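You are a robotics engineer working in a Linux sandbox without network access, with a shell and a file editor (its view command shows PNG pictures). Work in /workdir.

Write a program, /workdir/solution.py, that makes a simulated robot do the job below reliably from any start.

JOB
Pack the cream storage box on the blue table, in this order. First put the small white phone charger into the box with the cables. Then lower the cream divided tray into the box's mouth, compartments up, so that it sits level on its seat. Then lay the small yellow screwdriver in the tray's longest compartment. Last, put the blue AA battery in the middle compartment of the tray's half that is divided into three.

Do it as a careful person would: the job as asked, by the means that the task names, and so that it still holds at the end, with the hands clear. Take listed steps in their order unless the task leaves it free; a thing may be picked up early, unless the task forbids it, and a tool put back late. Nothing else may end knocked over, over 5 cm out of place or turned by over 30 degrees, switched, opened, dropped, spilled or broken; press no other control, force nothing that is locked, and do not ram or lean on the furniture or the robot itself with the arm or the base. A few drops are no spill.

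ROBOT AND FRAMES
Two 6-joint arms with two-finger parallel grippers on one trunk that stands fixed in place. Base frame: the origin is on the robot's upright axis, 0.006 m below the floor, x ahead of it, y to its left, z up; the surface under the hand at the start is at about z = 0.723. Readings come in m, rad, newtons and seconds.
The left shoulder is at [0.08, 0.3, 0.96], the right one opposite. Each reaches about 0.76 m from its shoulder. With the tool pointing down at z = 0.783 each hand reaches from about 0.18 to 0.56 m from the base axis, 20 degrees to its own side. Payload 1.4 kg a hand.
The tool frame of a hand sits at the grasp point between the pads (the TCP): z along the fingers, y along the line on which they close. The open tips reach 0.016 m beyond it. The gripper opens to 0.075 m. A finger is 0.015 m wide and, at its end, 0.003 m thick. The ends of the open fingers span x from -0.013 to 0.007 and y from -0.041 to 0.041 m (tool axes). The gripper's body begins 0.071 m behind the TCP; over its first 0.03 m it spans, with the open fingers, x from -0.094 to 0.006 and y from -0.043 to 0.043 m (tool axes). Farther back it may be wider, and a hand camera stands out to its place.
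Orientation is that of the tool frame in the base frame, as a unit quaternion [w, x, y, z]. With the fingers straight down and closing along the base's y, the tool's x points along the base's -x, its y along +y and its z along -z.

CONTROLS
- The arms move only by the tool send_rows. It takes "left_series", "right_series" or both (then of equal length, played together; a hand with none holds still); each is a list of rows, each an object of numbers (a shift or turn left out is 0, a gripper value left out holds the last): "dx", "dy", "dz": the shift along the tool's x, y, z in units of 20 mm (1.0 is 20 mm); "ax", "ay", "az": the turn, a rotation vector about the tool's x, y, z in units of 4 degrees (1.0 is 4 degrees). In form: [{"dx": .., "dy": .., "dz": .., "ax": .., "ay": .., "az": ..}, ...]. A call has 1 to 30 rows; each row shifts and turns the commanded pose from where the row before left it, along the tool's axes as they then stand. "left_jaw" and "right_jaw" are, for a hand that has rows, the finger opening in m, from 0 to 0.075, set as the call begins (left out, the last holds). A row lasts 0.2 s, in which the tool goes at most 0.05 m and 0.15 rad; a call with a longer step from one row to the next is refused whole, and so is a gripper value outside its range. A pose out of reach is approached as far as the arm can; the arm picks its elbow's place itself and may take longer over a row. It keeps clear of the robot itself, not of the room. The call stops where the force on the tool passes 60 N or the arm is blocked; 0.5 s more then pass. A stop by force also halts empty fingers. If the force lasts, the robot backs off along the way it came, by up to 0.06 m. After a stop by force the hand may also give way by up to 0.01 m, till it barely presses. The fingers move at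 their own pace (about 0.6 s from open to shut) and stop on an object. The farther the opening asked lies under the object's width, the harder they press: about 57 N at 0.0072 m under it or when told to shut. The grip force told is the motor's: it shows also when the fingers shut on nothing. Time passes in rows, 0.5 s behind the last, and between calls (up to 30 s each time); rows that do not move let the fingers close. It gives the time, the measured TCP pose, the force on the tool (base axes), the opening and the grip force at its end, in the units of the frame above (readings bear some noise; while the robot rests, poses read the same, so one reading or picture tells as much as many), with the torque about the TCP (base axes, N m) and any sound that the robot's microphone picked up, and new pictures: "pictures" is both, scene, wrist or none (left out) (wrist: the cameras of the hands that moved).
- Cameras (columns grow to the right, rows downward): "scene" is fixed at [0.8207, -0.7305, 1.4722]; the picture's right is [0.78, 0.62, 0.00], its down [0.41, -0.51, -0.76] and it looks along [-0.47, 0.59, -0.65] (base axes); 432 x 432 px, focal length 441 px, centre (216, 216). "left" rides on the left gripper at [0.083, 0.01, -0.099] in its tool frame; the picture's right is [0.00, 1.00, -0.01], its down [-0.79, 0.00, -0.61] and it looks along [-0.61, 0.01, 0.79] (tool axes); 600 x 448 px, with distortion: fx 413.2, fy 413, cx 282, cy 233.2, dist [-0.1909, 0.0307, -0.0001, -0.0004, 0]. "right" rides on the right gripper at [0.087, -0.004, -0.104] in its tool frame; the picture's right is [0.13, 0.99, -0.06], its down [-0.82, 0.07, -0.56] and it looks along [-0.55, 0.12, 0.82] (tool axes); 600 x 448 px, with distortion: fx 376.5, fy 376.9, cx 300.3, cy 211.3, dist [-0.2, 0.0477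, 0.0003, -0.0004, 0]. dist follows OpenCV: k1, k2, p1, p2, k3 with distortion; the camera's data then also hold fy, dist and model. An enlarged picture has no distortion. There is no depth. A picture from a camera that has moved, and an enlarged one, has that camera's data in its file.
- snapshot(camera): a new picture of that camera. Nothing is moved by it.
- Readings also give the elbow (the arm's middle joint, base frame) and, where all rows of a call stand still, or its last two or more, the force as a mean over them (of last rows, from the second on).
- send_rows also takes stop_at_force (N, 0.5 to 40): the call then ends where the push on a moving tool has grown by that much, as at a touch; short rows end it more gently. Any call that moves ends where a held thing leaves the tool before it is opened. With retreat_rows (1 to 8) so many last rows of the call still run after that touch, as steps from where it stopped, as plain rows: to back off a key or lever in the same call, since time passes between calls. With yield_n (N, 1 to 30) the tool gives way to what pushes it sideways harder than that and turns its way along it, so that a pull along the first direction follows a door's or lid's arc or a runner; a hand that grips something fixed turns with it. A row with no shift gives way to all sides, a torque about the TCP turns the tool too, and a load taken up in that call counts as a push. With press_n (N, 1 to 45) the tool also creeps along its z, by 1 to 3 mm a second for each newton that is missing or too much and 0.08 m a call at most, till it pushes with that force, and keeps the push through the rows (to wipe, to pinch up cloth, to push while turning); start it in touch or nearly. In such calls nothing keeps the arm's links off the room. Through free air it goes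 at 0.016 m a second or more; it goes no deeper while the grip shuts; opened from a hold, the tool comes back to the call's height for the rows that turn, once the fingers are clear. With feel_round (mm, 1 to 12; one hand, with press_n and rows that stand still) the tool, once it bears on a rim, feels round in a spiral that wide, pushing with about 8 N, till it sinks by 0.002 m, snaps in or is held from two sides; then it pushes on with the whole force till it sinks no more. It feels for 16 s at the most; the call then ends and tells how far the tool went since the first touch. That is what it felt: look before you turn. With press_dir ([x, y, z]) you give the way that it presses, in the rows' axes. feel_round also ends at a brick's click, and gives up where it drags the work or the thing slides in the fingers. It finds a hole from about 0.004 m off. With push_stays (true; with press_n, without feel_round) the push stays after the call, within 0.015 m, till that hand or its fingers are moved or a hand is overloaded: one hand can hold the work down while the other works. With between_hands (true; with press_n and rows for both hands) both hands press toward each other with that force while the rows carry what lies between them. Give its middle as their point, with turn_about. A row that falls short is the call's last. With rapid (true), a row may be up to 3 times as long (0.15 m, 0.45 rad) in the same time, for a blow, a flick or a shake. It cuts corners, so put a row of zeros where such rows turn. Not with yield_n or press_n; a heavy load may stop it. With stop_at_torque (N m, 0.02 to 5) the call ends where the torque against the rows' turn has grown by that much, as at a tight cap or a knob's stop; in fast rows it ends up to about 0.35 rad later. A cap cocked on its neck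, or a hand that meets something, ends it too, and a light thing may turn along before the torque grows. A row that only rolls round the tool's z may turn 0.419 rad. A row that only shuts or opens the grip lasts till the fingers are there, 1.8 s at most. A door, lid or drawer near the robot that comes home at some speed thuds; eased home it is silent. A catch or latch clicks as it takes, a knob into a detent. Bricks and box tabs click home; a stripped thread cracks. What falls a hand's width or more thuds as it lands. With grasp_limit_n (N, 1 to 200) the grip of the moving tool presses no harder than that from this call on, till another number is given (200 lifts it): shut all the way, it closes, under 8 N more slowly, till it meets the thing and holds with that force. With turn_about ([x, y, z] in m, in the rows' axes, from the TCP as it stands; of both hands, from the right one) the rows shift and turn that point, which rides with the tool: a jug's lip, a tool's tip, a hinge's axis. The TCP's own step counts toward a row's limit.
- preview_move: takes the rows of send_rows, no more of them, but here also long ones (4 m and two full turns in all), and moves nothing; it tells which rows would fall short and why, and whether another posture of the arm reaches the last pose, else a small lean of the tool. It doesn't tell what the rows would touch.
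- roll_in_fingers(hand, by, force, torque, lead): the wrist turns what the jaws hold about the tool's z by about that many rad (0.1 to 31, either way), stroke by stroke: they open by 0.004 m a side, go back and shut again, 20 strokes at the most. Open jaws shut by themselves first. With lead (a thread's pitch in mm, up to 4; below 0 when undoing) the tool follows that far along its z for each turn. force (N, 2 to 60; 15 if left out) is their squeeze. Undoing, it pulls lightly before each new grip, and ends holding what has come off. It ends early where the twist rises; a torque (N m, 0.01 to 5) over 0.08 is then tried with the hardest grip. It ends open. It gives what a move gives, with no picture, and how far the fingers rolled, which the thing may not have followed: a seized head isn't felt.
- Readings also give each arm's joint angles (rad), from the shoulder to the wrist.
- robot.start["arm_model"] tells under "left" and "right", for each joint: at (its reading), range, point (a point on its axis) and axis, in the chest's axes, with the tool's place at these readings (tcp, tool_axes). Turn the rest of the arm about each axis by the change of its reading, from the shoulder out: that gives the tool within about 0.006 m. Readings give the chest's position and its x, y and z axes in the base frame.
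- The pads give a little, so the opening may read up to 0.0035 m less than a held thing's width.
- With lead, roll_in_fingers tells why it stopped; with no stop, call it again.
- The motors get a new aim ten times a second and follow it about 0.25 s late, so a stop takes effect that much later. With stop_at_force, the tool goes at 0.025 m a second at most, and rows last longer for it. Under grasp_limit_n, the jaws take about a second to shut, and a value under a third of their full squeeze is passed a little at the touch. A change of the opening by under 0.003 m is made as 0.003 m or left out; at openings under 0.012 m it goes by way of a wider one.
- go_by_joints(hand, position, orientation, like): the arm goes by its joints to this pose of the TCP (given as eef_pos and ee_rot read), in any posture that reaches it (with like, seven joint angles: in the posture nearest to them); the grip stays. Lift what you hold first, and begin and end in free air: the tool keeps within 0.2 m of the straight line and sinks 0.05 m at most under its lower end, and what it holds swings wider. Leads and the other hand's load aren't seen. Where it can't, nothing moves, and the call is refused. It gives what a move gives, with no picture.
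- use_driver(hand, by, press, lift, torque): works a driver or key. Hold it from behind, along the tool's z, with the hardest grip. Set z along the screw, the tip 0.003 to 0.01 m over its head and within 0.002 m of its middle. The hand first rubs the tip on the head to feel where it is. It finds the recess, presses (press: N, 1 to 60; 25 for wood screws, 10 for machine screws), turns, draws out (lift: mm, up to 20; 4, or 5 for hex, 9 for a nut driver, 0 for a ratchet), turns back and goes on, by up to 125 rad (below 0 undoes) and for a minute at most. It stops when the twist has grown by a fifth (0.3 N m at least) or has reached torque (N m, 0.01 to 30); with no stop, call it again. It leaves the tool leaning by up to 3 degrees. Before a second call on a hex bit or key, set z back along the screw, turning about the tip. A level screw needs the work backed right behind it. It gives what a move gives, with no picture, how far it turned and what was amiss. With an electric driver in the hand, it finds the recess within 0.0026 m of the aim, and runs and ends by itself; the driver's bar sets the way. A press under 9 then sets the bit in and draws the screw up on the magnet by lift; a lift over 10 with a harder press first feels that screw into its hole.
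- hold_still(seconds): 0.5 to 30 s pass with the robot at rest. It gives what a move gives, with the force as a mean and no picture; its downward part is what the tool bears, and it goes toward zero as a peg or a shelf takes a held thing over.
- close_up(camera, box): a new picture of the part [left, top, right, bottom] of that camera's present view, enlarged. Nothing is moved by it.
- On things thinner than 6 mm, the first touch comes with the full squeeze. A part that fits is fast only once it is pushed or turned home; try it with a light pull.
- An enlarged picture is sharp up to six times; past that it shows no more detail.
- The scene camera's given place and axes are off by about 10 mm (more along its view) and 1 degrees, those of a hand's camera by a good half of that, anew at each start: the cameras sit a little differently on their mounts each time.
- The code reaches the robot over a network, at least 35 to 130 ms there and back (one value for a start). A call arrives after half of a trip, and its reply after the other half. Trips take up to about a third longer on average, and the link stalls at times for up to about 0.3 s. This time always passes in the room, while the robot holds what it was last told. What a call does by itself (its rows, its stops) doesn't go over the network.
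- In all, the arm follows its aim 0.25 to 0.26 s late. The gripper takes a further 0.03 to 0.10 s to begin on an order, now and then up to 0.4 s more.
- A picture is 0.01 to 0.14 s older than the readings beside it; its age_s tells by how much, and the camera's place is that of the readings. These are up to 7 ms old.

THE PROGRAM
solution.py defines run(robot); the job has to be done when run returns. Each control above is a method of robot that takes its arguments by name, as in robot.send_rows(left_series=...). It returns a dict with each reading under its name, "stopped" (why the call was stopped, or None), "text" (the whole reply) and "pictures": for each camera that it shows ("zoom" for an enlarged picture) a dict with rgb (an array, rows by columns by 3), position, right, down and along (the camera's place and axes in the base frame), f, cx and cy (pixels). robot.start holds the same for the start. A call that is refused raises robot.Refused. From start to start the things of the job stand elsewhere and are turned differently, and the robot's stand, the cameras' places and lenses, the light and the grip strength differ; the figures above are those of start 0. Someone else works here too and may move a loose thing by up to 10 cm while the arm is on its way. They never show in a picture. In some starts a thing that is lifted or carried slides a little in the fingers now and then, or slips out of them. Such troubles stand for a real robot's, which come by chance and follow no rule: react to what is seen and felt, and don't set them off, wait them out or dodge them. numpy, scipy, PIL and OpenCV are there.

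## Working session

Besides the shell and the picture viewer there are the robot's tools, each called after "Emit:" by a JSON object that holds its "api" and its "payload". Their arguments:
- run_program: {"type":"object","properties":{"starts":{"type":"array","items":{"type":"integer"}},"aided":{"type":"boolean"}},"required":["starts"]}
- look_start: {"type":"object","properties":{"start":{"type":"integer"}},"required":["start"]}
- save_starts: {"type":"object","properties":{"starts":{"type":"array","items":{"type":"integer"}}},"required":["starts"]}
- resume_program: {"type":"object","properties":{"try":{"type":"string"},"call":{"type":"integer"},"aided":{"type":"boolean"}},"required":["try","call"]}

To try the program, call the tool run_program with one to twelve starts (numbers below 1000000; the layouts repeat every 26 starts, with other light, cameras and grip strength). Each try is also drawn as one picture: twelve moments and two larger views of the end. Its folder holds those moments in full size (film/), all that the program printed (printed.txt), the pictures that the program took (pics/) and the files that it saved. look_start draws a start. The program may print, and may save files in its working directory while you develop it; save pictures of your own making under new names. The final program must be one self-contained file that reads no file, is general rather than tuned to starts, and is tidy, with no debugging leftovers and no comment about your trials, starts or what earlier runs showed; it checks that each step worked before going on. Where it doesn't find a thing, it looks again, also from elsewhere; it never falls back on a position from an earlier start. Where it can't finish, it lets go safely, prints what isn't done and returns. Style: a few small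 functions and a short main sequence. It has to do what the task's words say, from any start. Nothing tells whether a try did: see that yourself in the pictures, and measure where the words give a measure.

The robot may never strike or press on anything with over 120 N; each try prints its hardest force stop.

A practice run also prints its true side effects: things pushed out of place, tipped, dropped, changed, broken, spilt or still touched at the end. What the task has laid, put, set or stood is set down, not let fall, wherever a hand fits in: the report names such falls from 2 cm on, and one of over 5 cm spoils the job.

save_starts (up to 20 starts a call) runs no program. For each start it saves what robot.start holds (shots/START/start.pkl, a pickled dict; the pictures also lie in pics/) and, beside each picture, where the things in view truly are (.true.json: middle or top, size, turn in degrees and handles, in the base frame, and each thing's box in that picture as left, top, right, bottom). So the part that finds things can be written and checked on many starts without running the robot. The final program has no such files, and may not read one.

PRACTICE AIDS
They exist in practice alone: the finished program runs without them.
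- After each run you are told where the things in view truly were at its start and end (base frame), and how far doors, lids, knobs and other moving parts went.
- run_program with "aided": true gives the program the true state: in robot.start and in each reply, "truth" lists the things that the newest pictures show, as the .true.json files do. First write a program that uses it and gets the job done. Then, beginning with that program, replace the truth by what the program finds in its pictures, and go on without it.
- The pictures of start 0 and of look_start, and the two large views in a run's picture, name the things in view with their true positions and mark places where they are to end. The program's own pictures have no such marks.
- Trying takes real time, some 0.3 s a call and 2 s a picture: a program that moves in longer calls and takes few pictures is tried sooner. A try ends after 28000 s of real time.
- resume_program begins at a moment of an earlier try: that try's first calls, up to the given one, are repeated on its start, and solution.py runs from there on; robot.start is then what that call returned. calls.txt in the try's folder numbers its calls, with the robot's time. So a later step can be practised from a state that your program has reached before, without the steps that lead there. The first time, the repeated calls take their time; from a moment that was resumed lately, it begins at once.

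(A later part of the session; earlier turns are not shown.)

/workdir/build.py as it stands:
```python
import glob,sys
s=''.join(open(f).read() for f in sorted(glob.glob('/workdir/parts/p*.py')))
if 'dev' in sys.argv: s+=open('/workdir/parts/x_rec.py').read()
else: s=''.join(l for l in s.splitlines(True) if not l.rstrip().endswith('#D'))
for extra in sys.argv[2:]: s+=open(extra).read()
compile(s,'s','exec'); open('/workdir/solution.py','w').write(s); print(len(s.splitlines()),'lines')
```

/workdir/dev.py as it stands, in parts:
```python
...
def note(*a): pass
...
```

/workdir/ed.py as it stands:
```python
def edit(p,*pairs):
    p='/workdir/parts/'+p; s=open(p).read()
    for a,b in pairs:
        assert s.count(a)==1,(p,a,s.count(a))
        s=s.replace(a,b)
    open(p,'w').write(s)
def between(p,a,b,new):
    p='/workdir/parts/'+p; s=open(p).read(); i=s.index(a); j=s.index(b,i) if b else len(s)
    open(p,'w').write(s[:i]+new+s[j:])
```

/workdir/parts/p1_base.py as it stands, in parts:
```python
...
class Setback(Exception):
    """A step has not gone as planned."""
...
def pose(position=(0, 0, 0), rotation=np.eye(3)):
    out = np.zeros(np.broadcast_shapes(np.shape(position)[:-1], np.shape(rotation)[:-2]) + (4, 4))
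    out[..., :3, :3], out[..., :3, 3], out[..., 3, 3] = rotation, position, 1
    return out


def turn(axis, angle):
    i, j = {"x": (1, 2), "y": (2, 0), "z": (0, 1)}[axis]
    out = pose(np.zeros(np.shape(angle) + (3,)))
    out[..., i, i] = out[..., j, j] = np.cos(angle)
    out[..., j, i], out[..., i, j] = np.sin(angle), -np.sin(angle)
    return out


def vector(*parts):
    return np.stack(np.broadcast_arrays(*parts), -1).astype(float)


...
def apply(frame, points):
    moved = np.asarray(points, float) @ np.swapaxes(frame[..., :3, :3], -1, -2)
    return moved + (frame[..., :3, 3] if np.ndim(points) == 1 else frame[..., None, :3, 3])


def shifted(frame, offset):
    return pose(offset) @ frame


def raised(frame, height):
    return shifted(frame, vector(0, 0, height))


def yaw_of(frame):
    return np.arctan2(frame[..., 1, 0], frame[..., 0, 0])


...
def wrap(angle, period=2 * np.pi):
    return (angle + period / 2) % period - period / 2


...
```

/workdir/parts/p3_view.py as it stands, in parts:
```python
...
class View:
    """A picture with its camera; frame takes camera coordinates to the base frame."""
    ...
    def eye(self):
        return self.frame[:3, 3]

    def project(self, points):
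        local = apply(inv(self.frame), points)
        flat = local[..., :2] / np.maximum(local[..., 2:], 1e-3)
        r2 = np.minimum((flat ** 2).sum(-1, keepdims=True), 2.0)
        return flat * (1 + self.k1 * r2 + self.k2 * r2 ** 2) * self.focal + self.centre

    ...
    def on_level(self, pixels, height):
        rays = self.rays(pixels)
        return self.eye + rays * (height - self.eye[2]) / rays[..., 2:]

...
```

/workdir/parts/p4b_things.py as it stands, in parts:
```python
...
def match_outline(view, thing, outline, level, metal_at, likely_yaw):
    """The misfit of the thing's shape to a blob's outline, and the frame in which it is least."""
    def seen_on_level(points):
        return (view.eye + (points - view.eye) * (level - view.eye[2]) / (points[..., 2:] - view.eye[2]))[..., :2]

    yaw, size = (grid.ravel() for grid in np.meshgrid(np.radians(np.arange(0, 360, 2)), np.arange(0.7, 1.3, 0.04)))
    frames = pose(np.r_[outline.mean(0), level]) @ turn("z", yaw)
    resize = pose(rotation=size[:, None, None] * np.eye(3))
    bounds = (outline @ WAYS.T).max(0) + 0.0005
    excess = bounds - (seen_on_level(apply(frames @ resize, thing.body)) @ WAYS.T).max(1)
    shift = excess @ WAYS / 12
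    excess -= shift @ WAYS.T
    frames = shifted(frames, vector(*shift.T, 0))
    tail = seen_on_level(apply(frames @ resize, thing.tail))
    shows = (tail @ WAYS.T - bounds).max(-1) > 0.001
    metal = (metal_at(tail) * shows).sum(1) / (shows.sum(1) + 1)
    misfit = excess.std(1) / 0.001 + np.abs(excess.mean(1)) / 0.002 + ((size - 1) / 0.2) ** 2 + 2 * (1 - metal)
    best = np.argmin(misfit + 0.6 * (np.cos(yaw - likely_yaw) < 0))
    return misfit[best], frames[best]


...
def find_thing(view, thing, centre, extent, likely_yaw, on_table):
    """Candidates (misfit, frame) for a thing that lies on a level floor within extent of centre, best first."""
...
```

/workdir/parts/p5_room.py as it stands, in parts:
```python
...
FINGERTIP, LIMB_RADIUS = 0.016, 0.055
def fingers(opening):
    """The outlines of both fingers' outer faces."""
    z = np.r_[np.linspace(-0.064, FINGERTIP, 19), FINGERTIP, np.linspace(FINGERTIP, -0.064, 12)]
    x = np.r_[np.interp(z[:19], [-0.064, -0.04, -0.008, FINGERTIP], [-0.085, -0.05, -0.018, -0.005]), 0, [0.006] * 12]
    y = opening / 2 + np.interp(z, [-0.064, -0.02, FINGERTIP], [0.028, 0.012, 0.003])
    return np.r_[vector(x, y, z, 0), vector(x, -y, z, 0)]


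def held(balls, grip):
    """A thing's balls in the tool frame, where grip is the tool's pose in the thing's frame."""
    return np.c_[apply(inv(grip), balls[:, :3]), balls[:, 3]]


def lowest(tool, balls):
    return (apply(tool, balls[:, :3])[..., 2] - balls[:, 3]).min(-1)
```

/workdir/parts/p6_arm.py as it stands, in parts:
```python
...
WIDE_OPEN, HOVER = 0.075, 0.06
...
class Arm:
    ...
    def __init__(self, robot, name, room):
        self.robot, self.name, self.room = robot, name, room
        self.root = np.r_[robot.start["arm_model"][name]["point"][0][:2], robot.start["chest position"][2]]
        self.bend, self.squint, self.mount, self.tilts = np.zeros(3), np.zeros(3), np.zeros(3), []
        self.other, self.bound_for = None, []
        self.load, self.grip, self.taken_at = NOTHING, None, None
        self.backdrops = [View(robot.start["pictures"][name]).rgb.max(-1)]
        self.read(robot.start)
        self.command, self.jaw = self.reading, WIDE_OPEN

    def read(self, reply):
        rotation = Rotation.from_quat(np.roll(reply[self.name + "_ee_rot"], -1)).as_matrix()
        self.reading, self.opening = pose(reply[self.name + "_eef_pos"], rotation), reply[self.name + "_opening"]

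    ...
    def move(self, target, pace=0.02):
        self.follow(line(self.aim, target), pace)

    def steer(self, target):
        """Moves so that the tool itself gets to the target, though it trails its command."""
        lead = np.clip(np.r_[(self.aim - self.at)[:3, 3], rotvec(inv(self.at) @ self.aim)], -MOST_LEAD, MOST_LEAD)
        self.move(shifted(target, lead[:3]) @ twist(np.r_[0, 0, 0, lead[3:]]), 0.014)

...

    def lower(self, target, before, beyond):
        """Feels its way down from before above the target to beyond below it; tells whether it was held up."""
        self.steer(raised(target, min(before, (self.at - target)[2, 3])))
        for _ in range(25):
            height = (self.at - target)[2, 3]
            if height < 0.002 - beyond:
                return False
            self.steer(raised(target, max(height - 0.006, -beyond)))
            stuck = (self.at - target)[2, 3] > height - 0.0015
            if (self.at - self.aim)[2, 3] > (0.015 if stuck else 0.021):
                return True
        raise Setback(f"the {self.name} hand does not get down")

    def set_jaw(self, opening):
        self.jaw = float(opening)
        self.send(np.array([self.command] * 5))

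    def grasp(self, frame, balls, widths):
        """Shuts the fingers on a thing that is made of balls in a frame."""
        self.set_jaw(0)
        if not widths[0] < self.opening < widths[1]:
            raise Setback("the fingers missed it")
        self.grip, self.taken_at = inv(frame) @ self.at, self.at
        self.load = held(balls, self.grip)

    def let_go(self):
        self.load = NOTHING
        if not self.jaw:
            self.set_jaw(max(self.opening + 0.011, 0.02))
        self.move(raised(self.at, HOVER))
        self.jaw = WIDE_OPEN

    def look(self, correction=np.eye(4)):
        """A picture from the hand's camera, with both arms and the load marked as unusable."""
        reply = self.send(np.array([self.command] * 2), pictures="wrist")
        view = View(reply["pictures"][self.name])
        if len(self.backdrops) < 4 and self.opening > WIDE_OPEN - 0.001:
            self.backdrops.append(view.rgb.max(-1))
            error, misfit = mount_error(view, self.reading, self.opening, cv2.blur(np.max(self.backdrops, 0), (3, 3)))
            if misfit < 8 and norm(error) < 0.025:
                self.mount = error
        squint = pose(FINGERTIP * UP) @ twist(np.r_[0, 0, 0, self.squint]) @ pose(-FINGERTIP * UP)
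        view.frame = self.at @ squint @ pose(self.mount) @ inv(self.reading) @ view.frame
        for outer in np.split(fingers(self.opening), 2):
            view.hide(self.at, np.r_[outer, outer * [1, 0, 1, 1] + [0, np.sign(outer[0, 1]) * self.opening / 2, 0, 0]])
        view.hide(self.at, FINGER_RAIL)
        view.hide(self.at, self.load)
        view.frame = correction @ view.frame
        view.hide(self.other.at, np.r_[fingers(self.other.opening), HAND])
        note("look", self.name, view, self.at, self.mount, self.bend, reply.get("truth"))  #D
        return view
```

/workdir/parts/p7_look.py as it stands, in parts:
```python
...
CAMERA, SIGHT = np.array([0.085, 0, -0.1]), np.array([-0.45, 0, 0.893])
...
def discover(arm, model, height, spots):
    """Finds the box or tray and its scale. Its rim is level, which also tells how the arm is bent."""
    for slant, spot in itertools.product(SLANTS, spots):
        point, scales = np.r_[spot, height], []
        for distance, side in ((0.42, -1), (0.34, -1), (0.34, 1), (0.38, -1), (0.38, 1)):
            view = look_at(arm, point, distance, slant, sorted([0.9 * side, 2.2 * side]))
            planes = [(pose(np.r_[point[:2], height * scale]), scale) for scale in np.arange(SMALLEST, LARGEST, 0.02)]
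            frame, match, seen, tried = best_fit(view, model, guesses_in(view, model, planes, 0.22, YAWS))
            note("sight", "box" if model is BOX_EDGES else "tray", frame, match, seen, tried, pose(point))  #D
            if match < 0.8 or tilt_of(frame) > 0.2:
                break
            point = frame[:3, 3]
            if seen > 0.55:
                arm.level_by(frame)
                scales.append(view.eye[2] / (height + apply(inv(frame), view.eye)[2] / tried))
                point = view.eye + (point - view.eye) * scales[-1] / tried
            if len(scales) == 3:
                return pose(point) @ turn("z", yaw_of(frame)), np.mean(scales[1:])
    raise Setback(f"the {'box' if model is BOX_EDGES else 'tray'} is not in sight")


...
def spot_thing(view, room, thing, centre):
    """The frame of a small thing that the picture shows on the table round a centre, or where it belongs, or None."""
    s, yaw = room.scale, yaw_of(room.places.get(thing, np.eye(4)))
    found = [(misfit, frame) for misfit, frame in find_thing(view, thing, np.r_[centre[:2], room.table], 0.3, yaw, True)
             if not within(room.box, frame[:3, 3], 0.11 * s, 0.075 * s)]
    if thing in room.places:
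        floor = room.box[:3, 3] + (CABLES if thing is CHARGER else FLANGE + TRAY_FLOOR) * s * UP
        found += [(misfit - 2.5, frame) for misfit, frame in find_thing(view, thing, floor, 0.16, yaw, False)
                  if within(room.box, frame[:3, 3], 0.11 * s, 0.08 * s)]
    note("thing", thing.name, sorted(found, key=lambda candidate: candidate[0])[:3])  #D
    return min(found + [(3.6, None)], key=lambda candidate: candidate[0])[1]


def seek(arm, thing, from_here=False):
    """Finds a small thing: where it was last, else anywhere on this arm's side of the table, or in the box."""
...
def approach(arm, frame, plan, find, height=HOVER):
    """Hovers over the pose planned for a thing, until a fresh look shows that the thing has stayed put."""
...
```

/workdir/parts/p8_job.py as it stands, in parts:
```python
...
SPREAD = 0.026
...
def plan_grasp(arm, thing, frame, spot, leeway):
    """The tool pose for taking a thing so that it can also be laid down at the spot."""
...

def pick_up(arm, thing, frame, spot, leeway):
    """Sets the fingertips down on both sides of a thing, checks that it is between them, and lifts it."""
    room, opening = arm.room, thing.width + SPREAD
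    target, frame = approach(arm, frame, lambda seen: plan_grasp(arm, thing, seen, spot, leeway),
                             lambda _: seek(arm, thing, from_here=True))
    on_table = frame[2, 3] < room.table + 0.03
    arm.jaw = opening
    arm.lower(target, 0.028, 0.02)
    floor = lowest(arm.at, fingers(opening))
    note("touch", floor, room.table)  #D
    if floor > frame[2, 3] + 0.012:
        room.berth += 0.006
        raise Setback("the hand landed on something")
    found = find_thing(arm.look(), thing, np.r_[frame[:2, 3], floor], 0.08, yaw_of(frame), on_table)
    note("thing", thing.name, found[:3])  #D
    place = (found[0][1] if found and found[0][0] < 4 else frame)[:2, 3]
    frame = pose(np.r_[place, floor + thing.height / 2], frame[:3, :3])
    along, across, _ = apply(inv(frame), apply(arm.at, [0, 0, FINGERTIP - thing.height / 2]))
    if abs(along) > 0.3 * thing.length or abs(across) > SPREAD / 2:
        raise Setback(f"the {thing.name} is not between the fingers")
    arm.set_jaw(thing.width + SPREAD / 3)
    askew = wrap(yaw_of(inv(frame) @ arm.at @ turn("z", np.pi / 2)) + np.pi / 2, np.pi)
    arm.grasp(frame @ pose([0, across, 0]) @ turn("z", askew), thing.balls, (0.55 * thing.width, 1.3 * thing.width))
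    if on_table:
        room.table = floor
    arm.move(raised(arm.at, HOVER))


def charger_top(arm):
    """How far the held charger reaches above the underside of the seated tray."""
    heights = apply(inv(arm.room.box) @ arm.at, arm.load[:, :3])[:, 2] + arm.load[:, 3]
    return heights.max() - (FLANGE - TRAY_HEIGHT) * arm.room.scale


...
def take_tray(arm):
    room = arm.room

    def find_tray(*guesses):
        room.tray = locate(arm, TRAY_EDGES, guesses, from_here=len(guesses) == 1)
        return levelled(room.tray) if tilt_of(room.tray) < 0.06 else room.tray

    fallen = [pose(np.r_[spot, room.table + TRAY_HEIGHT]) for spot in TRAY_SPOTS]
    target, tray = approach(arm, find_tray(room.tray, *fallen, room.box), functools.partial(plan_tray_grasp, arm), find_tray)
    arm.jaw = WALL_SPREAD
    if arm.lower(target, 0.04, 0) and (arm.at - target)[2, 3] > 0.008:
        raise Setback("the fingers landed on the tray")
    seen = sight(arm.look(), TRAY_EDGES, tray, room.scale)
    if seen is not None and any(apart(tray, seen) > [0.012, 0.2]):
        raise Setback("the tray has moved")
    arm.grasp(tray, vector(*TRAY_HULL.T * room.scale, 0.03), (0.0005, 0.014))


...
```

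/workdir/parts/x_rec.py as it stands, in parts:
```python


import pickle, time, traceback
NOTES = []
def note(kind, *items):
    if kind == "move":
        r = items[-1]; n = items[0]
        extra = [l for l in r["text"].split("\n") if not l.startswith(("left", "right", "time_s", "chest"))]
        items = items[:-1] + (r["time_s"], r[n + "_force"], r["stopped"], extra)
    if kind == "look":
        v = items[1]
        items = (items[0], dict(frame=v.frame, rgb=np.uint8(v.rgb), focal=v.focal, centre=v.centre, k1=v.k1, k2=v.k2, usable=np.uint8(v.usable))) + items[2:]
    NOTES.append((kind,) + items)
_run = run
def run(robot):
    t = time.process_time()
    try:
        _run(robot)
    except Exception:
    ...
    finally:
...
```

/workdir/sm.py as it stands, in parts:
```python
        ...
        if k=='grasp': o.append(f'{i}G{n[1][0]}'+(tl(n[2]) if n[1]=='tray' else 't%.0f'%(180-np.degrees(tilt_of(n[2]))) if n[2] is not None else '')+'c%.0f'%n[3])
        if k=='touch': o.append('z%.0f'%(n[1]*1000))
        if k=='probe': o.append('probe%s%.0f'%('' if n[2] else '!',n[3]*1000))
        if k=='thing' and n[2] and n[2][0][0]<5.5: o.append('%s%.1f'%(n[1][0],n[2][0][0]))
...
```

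View /workdir/v/a.png

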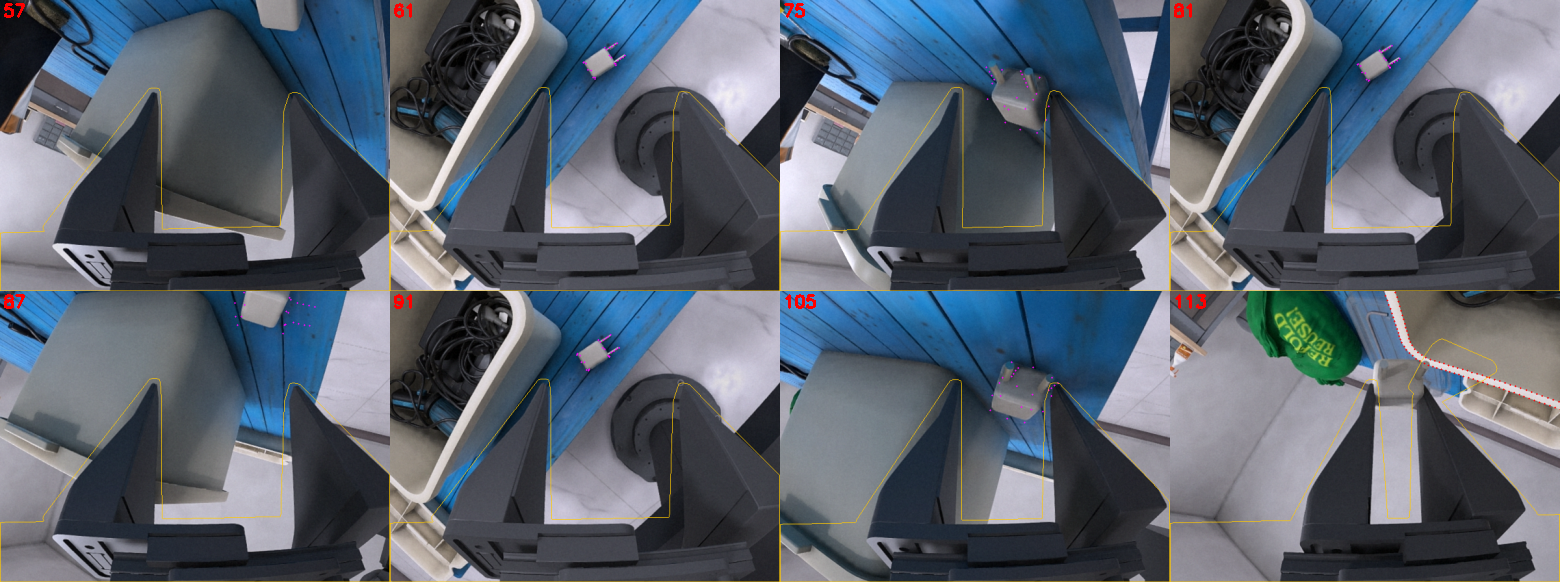

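```bash
cd /workdir && python - <<'EOF'
from ed import *
between('p6_arm.py','    def lower(','    def set_jaw(','''    def lower(self, target, before, beyond):
        """Feels its way down from before above the target to beyond below it; tells whether it was held up."""
        self.steer(raised(target, min(before, (self.at - target)[2, 3])))
        light_touch = self.aim
        for _ in range(25):
            height = (self.at - target)[2, 3]
            if height < 0.002 - beyond:
                return False
            self.steer(raised(target, max(height - 0.006, -beyond)))
            stuck = (self.at - target)[2, 3] > height - 0.0015
            light_touch = light_touch if stuck else raised(self.aim, -0.002)
            if (self.at - self.aim)[2, 3] > (0.015 if stuck else 0.021):
                self.move(light_touch)
                return True
        raise Setback(f"the {self.name} hand does not get down")

''')
between('p6_arm.py','    def grasp(','    def let_go(','''    def grasp(self, grip, balls, widths):
        """Shuts the fingers on a thing that is made of balls; grip is the tool's pose in the thing's frame."""
        self.set_jaw(0)
        if not widths[0] < self.opening < widths[1]:
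            raise Setback("the fingers missed it")
        self.load, self.grip, self.taken_at = held(balls, grip), grip, self.at

''')
edit('p6_arm.py',("        self.other, self.bound_for = None, []\n","        self.other, self.view, self.bound_for = None, None, []\n"),
("        view = View(reply[\"pictures\"][self.name])\n","        view = self.view = View(reply[\"pictures\"][self.name])\n"))
edit('p4b_things.py',("    best = np.argmin(misfit + 0.6 * (np.cos(yaw - likely_yaw) < 0))\n","    grazing = (norm(view.eye - frames[0, :3, 3]) / (view.eye[2] - level)) ** 2\n    best = np.argmin(misfit + 0.6 * grazing * (np.cos(yaw - likely_yaw) < 0.7))\n"))
edit('p7_look.py',("    s, yaw = room.scale, yaw_of(room.places.get(thing, np.eye(4)))\n","    s, yaw = room.scale, yaw_of(room.places[thing]) if thing in room.places else np.nan\n"),
("if match < 0.8 or","if match < 0.75 or"))
between('p8_job.py','def pick_up(','def charger_top(','''def grip_on(arm, thing, frame, floor, on_table):
    """The grip that the fingers will have on a thing, now that they stand on its floor."""
    place = arm.view.on_level(arm.view.project(frame[:3, 3]), floor + thing.height / 2)
    if apply(arm.at, CAMERA)[2] > floor + 0.05:
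        found = find_thing(arm.look(), thing, np.r_[place[:2], floor], 0.08, yaw_of(frame), on_table)
        note("thing", thing.name, found[:3])  #D
        place = next((seen[:3, 3] for misfit, seen in found if misfit < 4), place)
    grip = inv(pose(place, frame[:3, :3])) @ arm.at
    grip = turn("z", -wrap(yaw_of(grip @ turn("z", np.pi / 2)) + np.pi / 2, np.pi)) @ grip
    along, across, _ = apply(grip, [0, 0, FINGERTIP - thing.height / 2])
    note("between", along, across)  #D
    if abs(along) > 0.3 * thing.length or abs(across) > SPREAD / 2:
        raise Setback(f"the {thing.name} is not between the fingers")
    return shifted(grip, [0, -across, 0])


def pick_up(arm, thing, frame, spot, leeway):
    """Sets the fingertips down on both sides of a thing, checks that it is between them, and lifts it."""
    room = arm.room
    target, frame = approach(arm, frame, lambda seen: plan_grasp(arm, thing, seen, spot, leeway),
                             lambda _: seek(arm, thing, from_here=True))
    arm.jaw = thing.width + SPREAD
    arm.lower(target, 0.028, 0.02)
    floor, on_table = lowest(arm.at, fingers(arm.jaw)), frame[2, 3] < room.table + 0.03
    note("touch", floor, room.table)  #D
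    if floor > frame[2, 3] - thing.height / 2 + 0.017:
        room.berth += 0.006
        raise Setback("the hand landed on something")
    room.table = floor if on_table else room.table
    grip = grip_on(arm, thing, frame, floor, on_table)
    arm.set_jaw(thing.width + SPREAD / 3)
    arm.grasp(grip, thing.balls, (0.55 * thing.width, 1.3 * thing.width))
    arm.move(raised(arm.at, HOVER))


''')
edit('p8_job.py',("    arm.grasp(tray, vector(","    arm.grasp(inv(tray) @ arm.at, vector("))
s=open('sm.py').read().replace("        if k=='probe'","        if k=='between': o.append('(%.0f,%.0f)'%(n[1]*1000,n[2]*1000))\n        if k=='probe'").replace("o.append('z%.0f'%(n[1]*1000))","o.append('z%+.0f'%((n[1]-n[2])*1000))"); open('sm.py','w').write(s)
EOF
python sm.py '0[01][0139]_start[0-9]' '01[013]_start1?' '013_start2[13]' 2>/dev/null | grep -o "^[0-9a-z_]* \|z[+-][0-9]*" | tr '\n' ' '; cat t12.py | head -40
```

```text
"""t12.py THING [runglobs]: small-thing detector on start shots + logged looks (on the table)"""
from lv import *
from multiprocessing import Pool
NAMES={'c':(CHARGER,'phone charger'),'s':(SCREWDRIVER,'small screwdriver'),'b':(BATTERY,'aa battery')}
def T_(t): return {} if t is None else {x['name']:x for x in (t['things'] if isinstance(t,dict) else t)}
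def items(name,globs):
    for s in range(40):
        d,T=shot(s); v=View(d['pictures']['right'])
        v.usable=1-cv2.dilate(cv2.morphologyEx(((v.rgb.max(2)<95)&(np.ptp(v.rgb,axis=2)<40)).astype(np.float32)*(np.arange(448)>150)[:,None].astype(np.float32),cv2.MORPH_OPEN,np.ones((7,7))),np.ones((5,5)))
        yield f's{s}',dict(frame=v.frame,rgb=np.uint8(v.rgb),focal=v.focal,centre=v.centre,k1=v.k1,k2=v.k2,usable=np.uint8(v.usable)),T[name],T['divided tray']['foot_top_z'][0]
    for r in [r for g in globs for r in sorted(glob.glob('runs/'+g))]:
        N=load(r[5:]); T={}; tz=None; cnt=0
        for i,n in enumerate(N):
            if n[0]!='look': continue
            now=T_(n[6]); T.update(now)
            if tz is None and 'divided tray' in T: tz=T['divided tray']['foot_top_z'][0]
            if n[1]=='right' and tz and name in T and i+1<len(N) and N[i+1][0]=='thing' and cnt<16:
                t=dict(T[name]); cnt+=1
                if name not in now or abs(t["centre"][2]-tz)>.02: t['centre']=[9,9,0]
                yield f"{r[6:8]}_{r.split('start')[1]}:{i}",n[2],t,tz
def crop(v,F,th):
    im=cv2.copyMakeBorder(draw(v,[(apply(F,th.points),(0,0,255))]),100,100,100,100,0); u,w=np.clip(v.project(F[:3,3]),0,[600,448]).astype(int)
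    return im[w:w+200,u:u+200]
def work(a):
    tag,d,t,tz=a; th=NAMES[sys.argv[1]][0]; v=mkview(d); c=np.array(t['centre'])
    vis=c[0]<5 and sample(v.usable,v.project(apply(pose(c)@turn('z',np.radians(t['yaw'])),vector(np.linspace(-.035,.035,7),0,0)))).min()>.9
    if tag[0]=='s': vis=sample(v.usable,v.project(c+np.c_[WAYS*.04,np.zeros(24)])).min()>.9
    f=find_thing(v,th,[.48,-.33,tz],.32,0,True)
    ok=[(m,F) for m,F in f if norm(F[:2,3]-c[:2])<.05]; bad=[(m,F) for m,F in f if norm(F[:2,3]-c[:2])>=.05]
    e=np.degrees(wrap(yaw_of(ok[0][1])-np.radians(t['yaw']+180*(th is not SCREWDRIVER)))) if ok else 999
    return tag,vis,(ok[0][0] if ok else 99),e,crop(v,ok[0][1] if ok else pose(c),th) if vis else None,(bad[0][0] if bad else 99),crop(v,bad[0][1],th) if bad else None
if __name__=='__main__':
    R=Pool(2).map(work,list(items(NAMES[sys.argv[1]][1],sys.argv[2:] or ['008*','009*','01*'])))
    true=sorted([r for r in R if r[1]],key=lambda r:-r[2]); false=sorted(R,key=lambda r:r[5])
    print(len(true),'true: pct',np.percentile([r[2] for r in true],[50,80,90,95]).round(1),' '.join(f'{r[0]}:{r[2]:.1f}' for r in true[:14]))
    print('yaw errs',' '.join(f'{r[0]}:{r[3]:.0f}' for r in true if abs(r[3])>10 and r[2]<4))
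    print(len(false),'false',' '.join(f'{r[0]}:{r[5]:.1f}' for r in false[:10]))
    mont([r[4] for r in true[:8]]+[r[6] for r in false[:8] if r[6] is not None],'v/a.png',8,1,[f'{r[0]} {r[2]:.1f}' for r in true[:8]]+[f'F {r[0]} {r[5]:.1f}' for r in false[:8]])
```

```bash
cd /workdir && python sm.py '009_start*' '01[013]_start1?' '013_start2[13]' 2>&1 | grep -o "^[0-9a-z_]* \| z[+-][0-9]*" | tr '\n' ' '; sed -i 's/,.32,0,True)/,.32,np.nan,True)/' t12.py; python build.py dev
```

```text
009_start2   z+8  z-5  z+6 009_start3   z+2  z+3  z-3 009_start5   z-2  z+1  z-1  z+0  z+1  z+0  z+0 009_start7   z+2  z-2  z-1 010_start10   z+5  z-0  z-0 010_start11   z+1  z+1  z-1 010_start12   z+55  z+52  z+52  z+52  z+50  z+52  z+53 011_start12   z+5  z+0 011_start13   z-2  z-1  z-1 011_start14   z-5  z-5  z+1 011_start15   z+1  z-1  z+1 011_start16   z+1  z-2  z+2 011_start17   z+2  z+0  z-1 013_start12   z+6  z-2  z+2 013_start18   z+3  z-0  z-0 013_start19   z-4  z+2  z-2 013_start21   z-5  z-4  z+1  z+1 013_start23   z+3  z+2  z-1 1179 lines
```

Emit:
{"api": "run_program", "payload": {"starts": [25,20,22,24,47,26,27,30], "aided": true}}

```text
start 25: the program ran to its end; ended at 341 s after 195 calls; force stops 0; side effects: none; picture: runs/014_start25/film.png
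truly, at the start (base frame, m): phone charger middle [0.355, -0.371, 0.82], turned 174.0 degrees; divided tray middle [0.458, 0.203, 0.829], turned 5.0 degrees; tray seat in the storage box's mouth top [0.403, -0.137, 0.941], turned -13.0 degrees; small screwdriver middle [0.555, -0.48, 0.814], turned 93.0 degrees; long tray compartment top [0.498, 0.163, 0.811], turned 5.0 degrees; aa battery middle [0.401, -0.421, 0.816], turned -109.0 degrees; middle tray compartment top [0.463, 0.247, 0.811], turned 5.0 degrees; laptop power adapter middle [0.422, -0.2, 0.895], turned -104.0 degrees; router power adapter middle [0.413, -0.184, 0.862], turned 78.0 degrees; black audio cable middle [0.347, -0.224, 0.886]; blower plug middle [0.458, -0.115, 0.881], turned 132.0 degrees; storage box middle [0.403, -0.137, 0.894], turned -13.0 degrees; thin black cable middle [0.364, -0.162, 0.883]; coiled black cable middle [0.373, -0.145, 0.896]; wide paint brush middle [0.662, -0.443, 0.817], turned -96.0 degrees; modem middle [0.399, -0.098, 0.829], turned 77.0 degrees
truly, at the end (base frame, m): divided tray middle [0.402, -0.136, 0.963], turned 77.0 degrees; small screwdriver middle [0.453, -0.111, 0.951], turned -84.0 degrees; storage box middle [0.403, -0.137, 0.894], turned -13.0 degrees
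truly, parts that move: blower switch slides from 0 (shut) to 10 (open) mm: -0 at the start, -0 to -0 on the way, -0 at the end; blower fan turns from 0 (shut) to 360 (open) degrees: 0 at the start, 0 to 0 on the way, -0 at the end; left lid latch turns from 0 (shut) to 100 (open) degrees: 0.2 at the start, 0.2 to 0.2 on the way, 0.2 at the end; lid carry handle turns from 0 (shut) to 180 (open) degrees: -0 at the start, -0 to -0 on the way, -0 at the end; right lid latch turns from 0 (shut) to 100 (open) degrees: 97.9 at the start, 97.9 to 97.9 on the way, 97.9 at the end
The box is packed.
cpu 37 looks 36

start 20: the program ran to its end; ended at 93 s after 49 calls; force stops 0; side effects: none; picture: runs/014_start20/film.png
truly, at the start (base frame, m): phone charger middle [0.463, -0.257, 0.729], turned 23.0 degrees; divided tray middle [0.45, 0.251, 0.737], turned -57.0 degrees; tray seat in the storage box's mouth top [0.482, -0.066, 0.837], turned 178.0 degrees; small screwdriver middle [0.558, -0.239, 0.723], turned 175.0 degrees; long tray compartment top [0.435, 0.204, 0.721], turned -57.0 degrees; aa battery middle [0.503, -0.348, 0.725], turned -97.0 degrees; middle tray compartment top [0.487, 0.265, 0.721], turned -57.0 degrees; blower cord middle [0.463, -0.144, 0.792]; hot air blower middle [0.478, -0.14, 0.78], turned -179.0 degrees; blower plug middle [0.437, -0.094, 0.783], turned -37.0 degrees; storage box middle [0.482, -0.066, 0.795], turned 178.0 degrees; modem middle [0.491, -0.099, 0.737], turned -92.0 degrees; coiled black cable middle [0.506, -0.054, 0.797]; coiled cable jack middle [0.541, -0.055, 0.798], turned -165.0 degrees; thin black cable middle [0.511, -0.038, 0.786]; laptop power adapter middle [0.454, -0.014, 0.795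], turned 87.0 degrees
truly, at the end (base frame, m): phone charger middle [0.431, -0.217, 0.729], turned 22.0 degrees; divided tray middle [0.45, 0.251, 0.737], turned -57.0 degrees; tray seat in the storage box's mouth top [0.482, -0.066, 0.837], turned 178.0 degrees; small screwdriver middle [0.558, -0.239, 0.723], turned 175.0 degrees; long tray compartment top [0.435, 0.204, 0.721], turned -57.0 degrees; aa battery middle [0.503, -0.348, 0.725], turned -97.0 degrees; middle tray compartment top [0.487, 0.265, 0.721], turned -57.0 degrees; blower cord middle [0.463, -0.144, 0.792]
truly, parts that move: blower switch slides from 0 (shut) to 9 (open) mm: -0 at the start, -0 to -0 on the way, -0 at the end; blower fan turns from 0 (shut) to 360 (open) degrees: -0 at the start, -0 to -0 on the way, -0 at the end
Setback: the charger is not between the fingers
Setback: the charger is out of reach
Setback: the charger is out of reach
Setback: the charger is out of reach
Setback: the charger is out of reach
Setback: the charger is out of reach
Setback: the charger is out of reach
Not done: put the charger into the box; seat the tray; lay the screwdriver in the tray; put the battery in the tray
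cpu 16 looks 16

start 22: the program ran to its end; ended at 355 s after 205 calls; force stops 0; side effects: none; picture: runs/014_start22/film.png
truly, at the start (base frame, m): phone charger middle [0.28, -0.439, 0.743], turned 72.0 degrees; divided tray middle [0.396, 0.305, 0.752], turned -143.0 degrees; tray seat in the storage box's mouth top [0.39, -0.075, 0.852], turned 78.0 degrees; small screwdriver middle [0.465, -0.378, 0.738], turned 139.0 degrees; long tray compartment top [0.347, 0.317, 0.735], turned -143.0 degrees; aa battery middle [0.373, -0.421, 0.74], turned -116.0 degrees; middle tray compartment top [0.413, 0.27, 0.735], turned -143.0 degrees; coiled cable jack middle [0.392, -0.136, 0.812], turned 95.0 degrees; monitor power adapter middle [0.419, -0.124, 0.781], turned 170.0 degrees; first audio cable jack middle [0.426, -0.108, 0.81], turned 17.0 degrees; black audio cable middle [0.47, -0.124, 0.803]; thin black cable middle [0.413, -0.109, 0.8]; coiled black cable middle [0.398, -0.102, 0.812]; storage box middle [0.39, -0.075, 0.81], turned 78.0 degrees; hot air blower middle [0.317, -0.059, 0.795], turned 82.0 degrees; router power adapter middle [0.433, -0.064, 0.781], turned 169.0 degrees
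truly, at the end (base frame, m): divided tray middle [0.392, -0.076, 0.872], turned 168.0 degrees; tray seat in the storage box's mouth top [0.39, -0.075, 0.852], turned 78.0 degrees; small screwdriver middle [0.371, -0.031, 0.861], turned -25.0 degrees; long tray compartment top [0.369, -0.032, 0.855], turned 168.0 degrees; aa battery middle [0.396, -0.194, 0.74], turned 159.0 degrees; middle tray compartment top [0.376, -0.113, 0.855], turned 168.0 degrees
truly, parts that move: left lid latch turns from 0 (shut) to 100 (open) degrees: 0 at the start, 0 to 0 on the way, 0 at the end; lid carry handle turns from 0 (shut) to 180 (open) degrees: -0 at the start, -0 to -0 on the way, -0 at the end; blower switch slides from 0 (shut) to 9 (open) mm: -0 at the start, -0 to -0 on the way, -0 at the end; blower fan turns from 0 (shut) to 360 (open) degrees: 0 at the start, 0 to 0 on the way, 0 at the end; right lid latch turns from 0 (shut) to 100 (open) degrees: 91.5 at the start, 91.5 to 91.5 on the way, 91.5 at the end
Setback: it slipped out of the fingers
Setback: the battery is out of reach
Setback: the battery is out of reach
Setback: the battery is out of reach
Setback: the battery is out of reach
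Setback: the battery is out of reach
Setback: the battery is out of reach
Not done: put the battery in the tray
cpu 50 looks 52

start 24: the program ran to its end; ended at 320 s after 188 calls; force stops 0; side effects: none; picture: runs/014_start24/film.png
truly, at the start (base frame, m): phone charger middle [0.363, -0.34, 0.72], turned -13.0 degrees; divided tray middle [0.483, 0.302, 0.728], turned 166.0 degrees; tray seat in the storage box's mouth top [0.484, -0.051, 0.827], turned 177.0 degrees; small screwdriver middle [0.569, -0.308, 0.715], turned -67.0 degrees; long tray compartment top [0.461, 0.346, 0.712], turned 166.0 degrees; aa battery middle [0.447, -0.322, 0.716], turned -65.0 degrees; middle tray compartment top [0.466, 0.267, 0.712], turned 166.0 degrees; blower cord middle [0.465, -0.129, 0.784]; hot air blower middle [0.478, -0.125, 0.771], turned -179.0 degrees; blower plug middle [0.439, -0.078, 0.774], turned -40.0 degrees; storage box middle [0.484, -0.051, 0.785], turned 177.0 degrees; modem middle [0.493, -0.085, 0.728], turned -93.0 degrees; coiled black cable middle [0.508, -0.04, 0.787]; grey cable USB plug middle [0.498, 0.028, 0.783], turned 90.0 degrees; black audio cable middle [0.519, 0.033, 0.778]; coiled cable jack middle [0.543, -0.041, 0.788], turned -166.0 degrees
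truly, at the end (base frame, m): divided tray middle [0.483, -0.052, 0.846], turned -93.0 degrees; tray seat in the storage box's mouth top [0.484, -0.051, 0.827], turned 177.0 degrees; small screwdriver middle [0.447, -0.076, 0.835], turned -90.0 degrees; long tray compartment top [0.444, -0.081, 0.83], turned -93.0 degrees; aa battery middle [0.52, -0.051, 0.836], turned -83.0 degrees; middle tray compartment top [0.521, -0.062, 0.83], turned -93.0 degrees
truly, parts that move: blower switch slides from 0 (shut) to 9 (open) mm: -0 at the start, -0 to -0 on the way, -0 at the end; blower fan turns from 0 (shut) to 360 (open) degrees: -0 at the start, -0 to -0 on the way, -0 at the end; left lid latch turns from 0 (shut) to 100 (open) degrees: 0 at the start, 0 to 0 on the way, 0 at the end; lid carry handle turns from 0 (shut) to 180 (open) degrees: -0 at the start, -0 to -0 on the way, -0 at the end; right lid latch turns from 0 (shut) to 100 (open) degrees: 86.6 at the start, 86.6 to 86.6 on the way, 86.6 at the end
The box is packed.
cpu 36 looks 39

start 47: the program ran to its end; ended at 225 s after 134 calls; force stops 7, the hardest at 73 N; side effects: none; picture: runs/014_start47/film.png
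truly, at the start (base frame, m): phone charger middle [0.338, -0.106, 0.73], turned 71.0 degrees; divided tray middle [0.432, 0.374, 0.739], turned 173.0 degrees; tray seat in the storage box's mouth top [0.466, 0.012, 0.839], turned -1.0 degrees; small screwdriver middle [0.521, -0.226, 0.725], turned 46.0 degrees; long tray compartment top [0.405, 0.416, 0.723], turned 173.0 degrees; aa battery middle [0.415, -0.273, 0.726], turned 148.0 degrees; middle tray compartment top [0.419, 0.337, 0.723], turned 173.0 degrees; blower cord middle [0.483, 0.091, 0.795]; hot air blower middle [0.469, 0.086, 0.782], turned 3.0 degrees; black audio cable middle [0.434, -0.075, 0.79]; laptop power adapter middle [0.495, -0.04, 0.797], turned -92.0 degrees; wide paint brush middle [0.643, -0.258, 0.727], turned -90.0 degrees; monitor power adapter middle [0.424, -0.026, 0.768], turned 90.0 degrees; thin black cable middle [0.437, -0.017, 0.787]; storage box middle [0.466, 0.012, 0.797], turned -1.0 degrees; coiled cable jack middle [0.407, -0.001, 0.799], turned 16.0 degrees
truly, at the end (base frame, m): phone charger middle [0.338, -0.106, 0.73], turned 71.0 degrees; divided tray middle [0.432, 0.374, 0.739], turned 173.0 degrees; tray seat in the storage box's mouth top [0.466, 0.012, 0.839], turned -1.0 degrees; small screwdriver middle [0.521, -0.226, 0.725], turned 46.0 degrees; long tray compartment top [0.405, 0.416, 0.723], turned 173.0 degrees; aa battery middle [0.415, -0.273, 0.726], turned 148.0 degrees; middle tray compartment top [0.419, 0.337, 0.723], turned 173.0 degrees
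truly, parts that move: lid carry handle turns from 0 (shut) to 180 (open) degrees: -0 at the start, -0 to -0 on the way, -0 at the end; blower switch slides from 0 (shut) to 9 (open) mm: -0 at the start, -0 to -0 on the way, -0 at the end
Setback: the right arm was stopped: stopped in row 1 (right hand): the force on the tool passed its limit at 66 N (the readings are from after the stop); the commanded pose is now the measured one
Setback: the right arm was stopped: stopped in row 1 (right hand): the force on the tool passed its limit at 73 N (the readings are from after the stop); the commanded pose is now the measured one
Setback: the right arm was stopped: stopped in row 1 (right hand): the force on the tool passed its limit at 69 N (the readings are from after the stop); the commanded pose is now the measured one
Setback: the right arm was stopped: stopped in row 1 (right hand): the force on the tool passed its limit at 71 N (the readings are from after the stop); the commanded pose is now the measured one
Setback: the right arm was stopped: stopped in row 1 (right hand): the force on the tool passed its limit at 68 N (the readings are from after the stop); the commanded pose is now the measured one
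Setback: the right arm was stopped: stopped in row 1 (right hand): the force on the tool passed its limit at 62 N (the readings are from after the stop); the commanded pose is now the measured one
Setback: the right arm was stopped: stopped in row 1 (right hand): the force on the tool passed its limit at 63 N (the readings are from after the stop); the commanded pose is now the measured one
Not done: put the charger into the box; seat the tray; lay the screwdriver in the tray; put the battery in the tray
cpu 19 looks 22

start 26: the program ran to its end; ended at 332 s after 198 calls; force stops 0; side effects: none; picture: runs/014_start26/film.png
truly, at the start (base frame, m): phone charger middle [0.343, -0.419, 0.733], turned -150.0 degrees; divided tray middle [0.505, 0.214, 0.742], turned 70.0 degrees; tray seat in the storage box's mouth top [0.463, -0.122, 0.841], turned 167.0 degrees; small screwdriver middle [0.493, -0.391, 0.728], turned 117.0 degrees; long tray compartment top [0.551, 0.231, 0.725], turned 70.0 degrees; aa battery middle [0.422, -0.507, 0.729], turned -40.0 degrees; middle tray compartment top [0.471, 0.234, 0.725], turned 70.0 degrees; blower cord middle [0.431, -0.196, 0.798]; hot air blower middle [0.445, -0.194, 0.784], turned 172.0 degrees; blower plug middle [0.414, -0.141, 0.787], turned -49.0 degrees; storage box middle [0.463, -0.122, 0.799], turned 167.0 degrees; modem middle [0.467, -0.157, 0.741], turned -103.0 degrees; coiled black cable middle [0.49, -0.115, 0.801]; coiled cable jack middle [0.524, -0.122, 0.802], turned -176.0 degrees; thin black cable middle [0.498, -0.1, 0.79]; first audio cable jack middle [0.496, -0.087, 0.8], turned 106.0 degrees
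truly, at the end (base frame, m): divided tray middle [0.462, -0.121, 0.86], turned 77.0 degrees; tray seat in the storage box's mouth top [0.463, -0.122, 0.841], turned 167.0 degrees; small screwdriver middle [0.504, -0.099, 0.849], turned 90.0 degrees; long tray compartment top [0.507, -0.099, 0.844], turned 77.0 degrees; aa battery middle [0.42, -0.108, 0.85], turned 69.0 degrees; middle tray compartment top [0.427, -0.105, 0.844], turned 77.0 degrees
truly, parts that move: left lid latch turns from 0 (shut) to 100 (open) degrees: 0.2 at the start, 0.2 to 0.2 on the way, 0.2 at the end; blower switch slides from 0 (shut) to 9 (open) mm: -0 at the start, -0 to -0 on the way, -0 at the end; blower fan turns from 0 (shut) to 360 (open) degrees: -0 at the start, -0 to -0 on the way, -0 at the end; lid carry handle turns from 0 (shut) to 180 (open) degrees: -0 at the start, -0 to -0 on the way, -0 at the end
The box is packed.
cpu 34 looks 36

start 27: the program ran to its end; ended at 318 s after 193 calls; force stops 0; side effects: none; picture: runs/014_start27/film.png
truly, at the start (base frame, m): phone charger middle [0.361, -0.278, 0.724], turned -51.0 degrees; divided tray middle [0.474, 0.267, 0.732], turned -20.0 degrees; tray seat in the storage box's mouth top [0.445, -0.036, 0.83], turned 162.0 degrees; small screwdriver middle [0.482, -0.371, 0.719], turned -148.0 degrees; long tray compartment top [0.49, 0.221, 0.716], turned -20.0 degrees; aa battery middle [0.617, -0.318, 0.72], turned -86.0 degrees; middle tray compartment top [0.494, 0.3, 0.716], turned -20.0 degrees; blower cord middle [0.407, -0.106, 0.787]; hot air blower middle [0.421, -0.106, 0.775], turned 167.0 degrees; blower plug middle [0.395, -0.051, 0.777], turned -53.0 degrees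; modem middle [0.445, -0.071, 0.732], turned -108.0 degrees; storage box middle [0.445, -0.036, 0.789], turned 162.0 degrees; coiled black cable middle [0.472, -0.031, 0.791]; grey cable USB plug middle [0.478, 0.036, 0.786], turned 76.0 degrees; coiled cable jack middle [0.504, -0.041, 0.791], turned 180.0 degrees; laptop power adapter middle [0.432, 0.02, 0.789], turned 72.0 degrees
truly, at the end (base frame, m): divided tray middle [0.444, -0.035, 0.849], turned 72.0 degrees; tray seat in the storage box's mouth top [0.445, -0.036, 0.83], turned 162.0 degrees; small screwdriver middle [0.491, -0.016, 0.838], turned -91.0 degrees; long tray compartment top [0.49, -0.016, 0.833], turned 72.0 degrees; aa battery middle [0.412, -0.019, 0.84], turned -92.0 degrees; middle tray compartment top [0.41, -0.016, 0.833], turned 72.0 degrees
truly, parts that move: blower switch slides from 0 (shut) to 9 (open) mm: -0 at the start, -0 to -0 on the way, -0 at the end; blower fan turns from 0 (shut) to 360 (open) degrees: -0 at the start, -0 to -0 on the way, -0 at the end
The box is packed.
cpu 34 looks 38

start 30: the program ran to its end; ended at 338 s after 215 calls; force stops 0; side effects: none; picture: runs/014_start30/film.png
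truly, at the start (base frame, m): phone charger middle [0.359, -0.193, 0.702], turned 68.0 degrees; divided tray middle [0.411, 0.285, 0.71], turned -2.0 degrees; tray seat in the storage box's mouth top [0.41, -0.001, 0.806], turned 2.0 degrees; small screwdriver middle [0.504, -0.38, 0.697], turned -35.0 degrees; long tray compartment top [0.44, 0.247, 0.695], turned -2.0 degrees; aa battery middle [0.492, -0.277, 0.698], turned 127.0 degrees; middle tray compartment top [0.42, 0.321, 0.695], turned -2.0 degrees; black audio cable middle [0.382, -0.086, 0.759]; coiled cable USB plug middle [0.35, -0.088, 0.76], turned -164.0 degrees; grey cable USB plug middle [0.402, -0.079, 0.763], turned -85.0 degrees; grey cable middle [0.374, -0.083, 0.752]; thin cable USB plug middle [0.382, -0.073, 0.757], turned -149.0 degrees; laptop power adapter middle [0.439, -0.049, 0.766], turned -89.0 degrees; first audio cable jack middle [0.387, -0.042, 0.766], turned -59.0 degrees; thin cable jack middle [0.415, -0.048, 0.757], turned -172.0 degrees; thin black cable middle [0.383, -0.03, 0.757]
truly, at the end (base frame, m): divided tray middle [0.411, 0.0, 0.825], turned -88.0 degrees; tray seat in the storage box's mouth top [0.41, -0.001, 0.806], turned 2.0 degrees; small screwdriver middle [0.376, -0.034, 0.814], turned 105.0 degrees; long tray compartment top [0.375, -0.031, 0.809], turned -88.0 degrees; aa battery middle [0.438, -0.004, 0.816], turned 109.0 degrees; middle tray compartment top [0.448, -0.006, 0.809], turned -88.0 degrees
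truly, parts that move: blower switch slides from 0 (shut) to 8 (open) mm: -0 at the start, -0 to -0 on the way, -0 at the end; lid carry handle turns from 0 (shut) to 180 (open) degrees: -0 at the start, -0 to -0 on the way, -0 at the end; right lid latch turns from 0 (shut) to 100 (open) degrees: 86.8 at the start, 86.8 to 86.8 on the way, 86.8 at the end; left lid latch turns from 0 (shut) to 100 (open) degrees: 0.1 at the start, 0.1 to 0.1 on the way, 0.1 at the end
Setback: the fingers missed it
The box is packed.
cpu 35 looks 38
```

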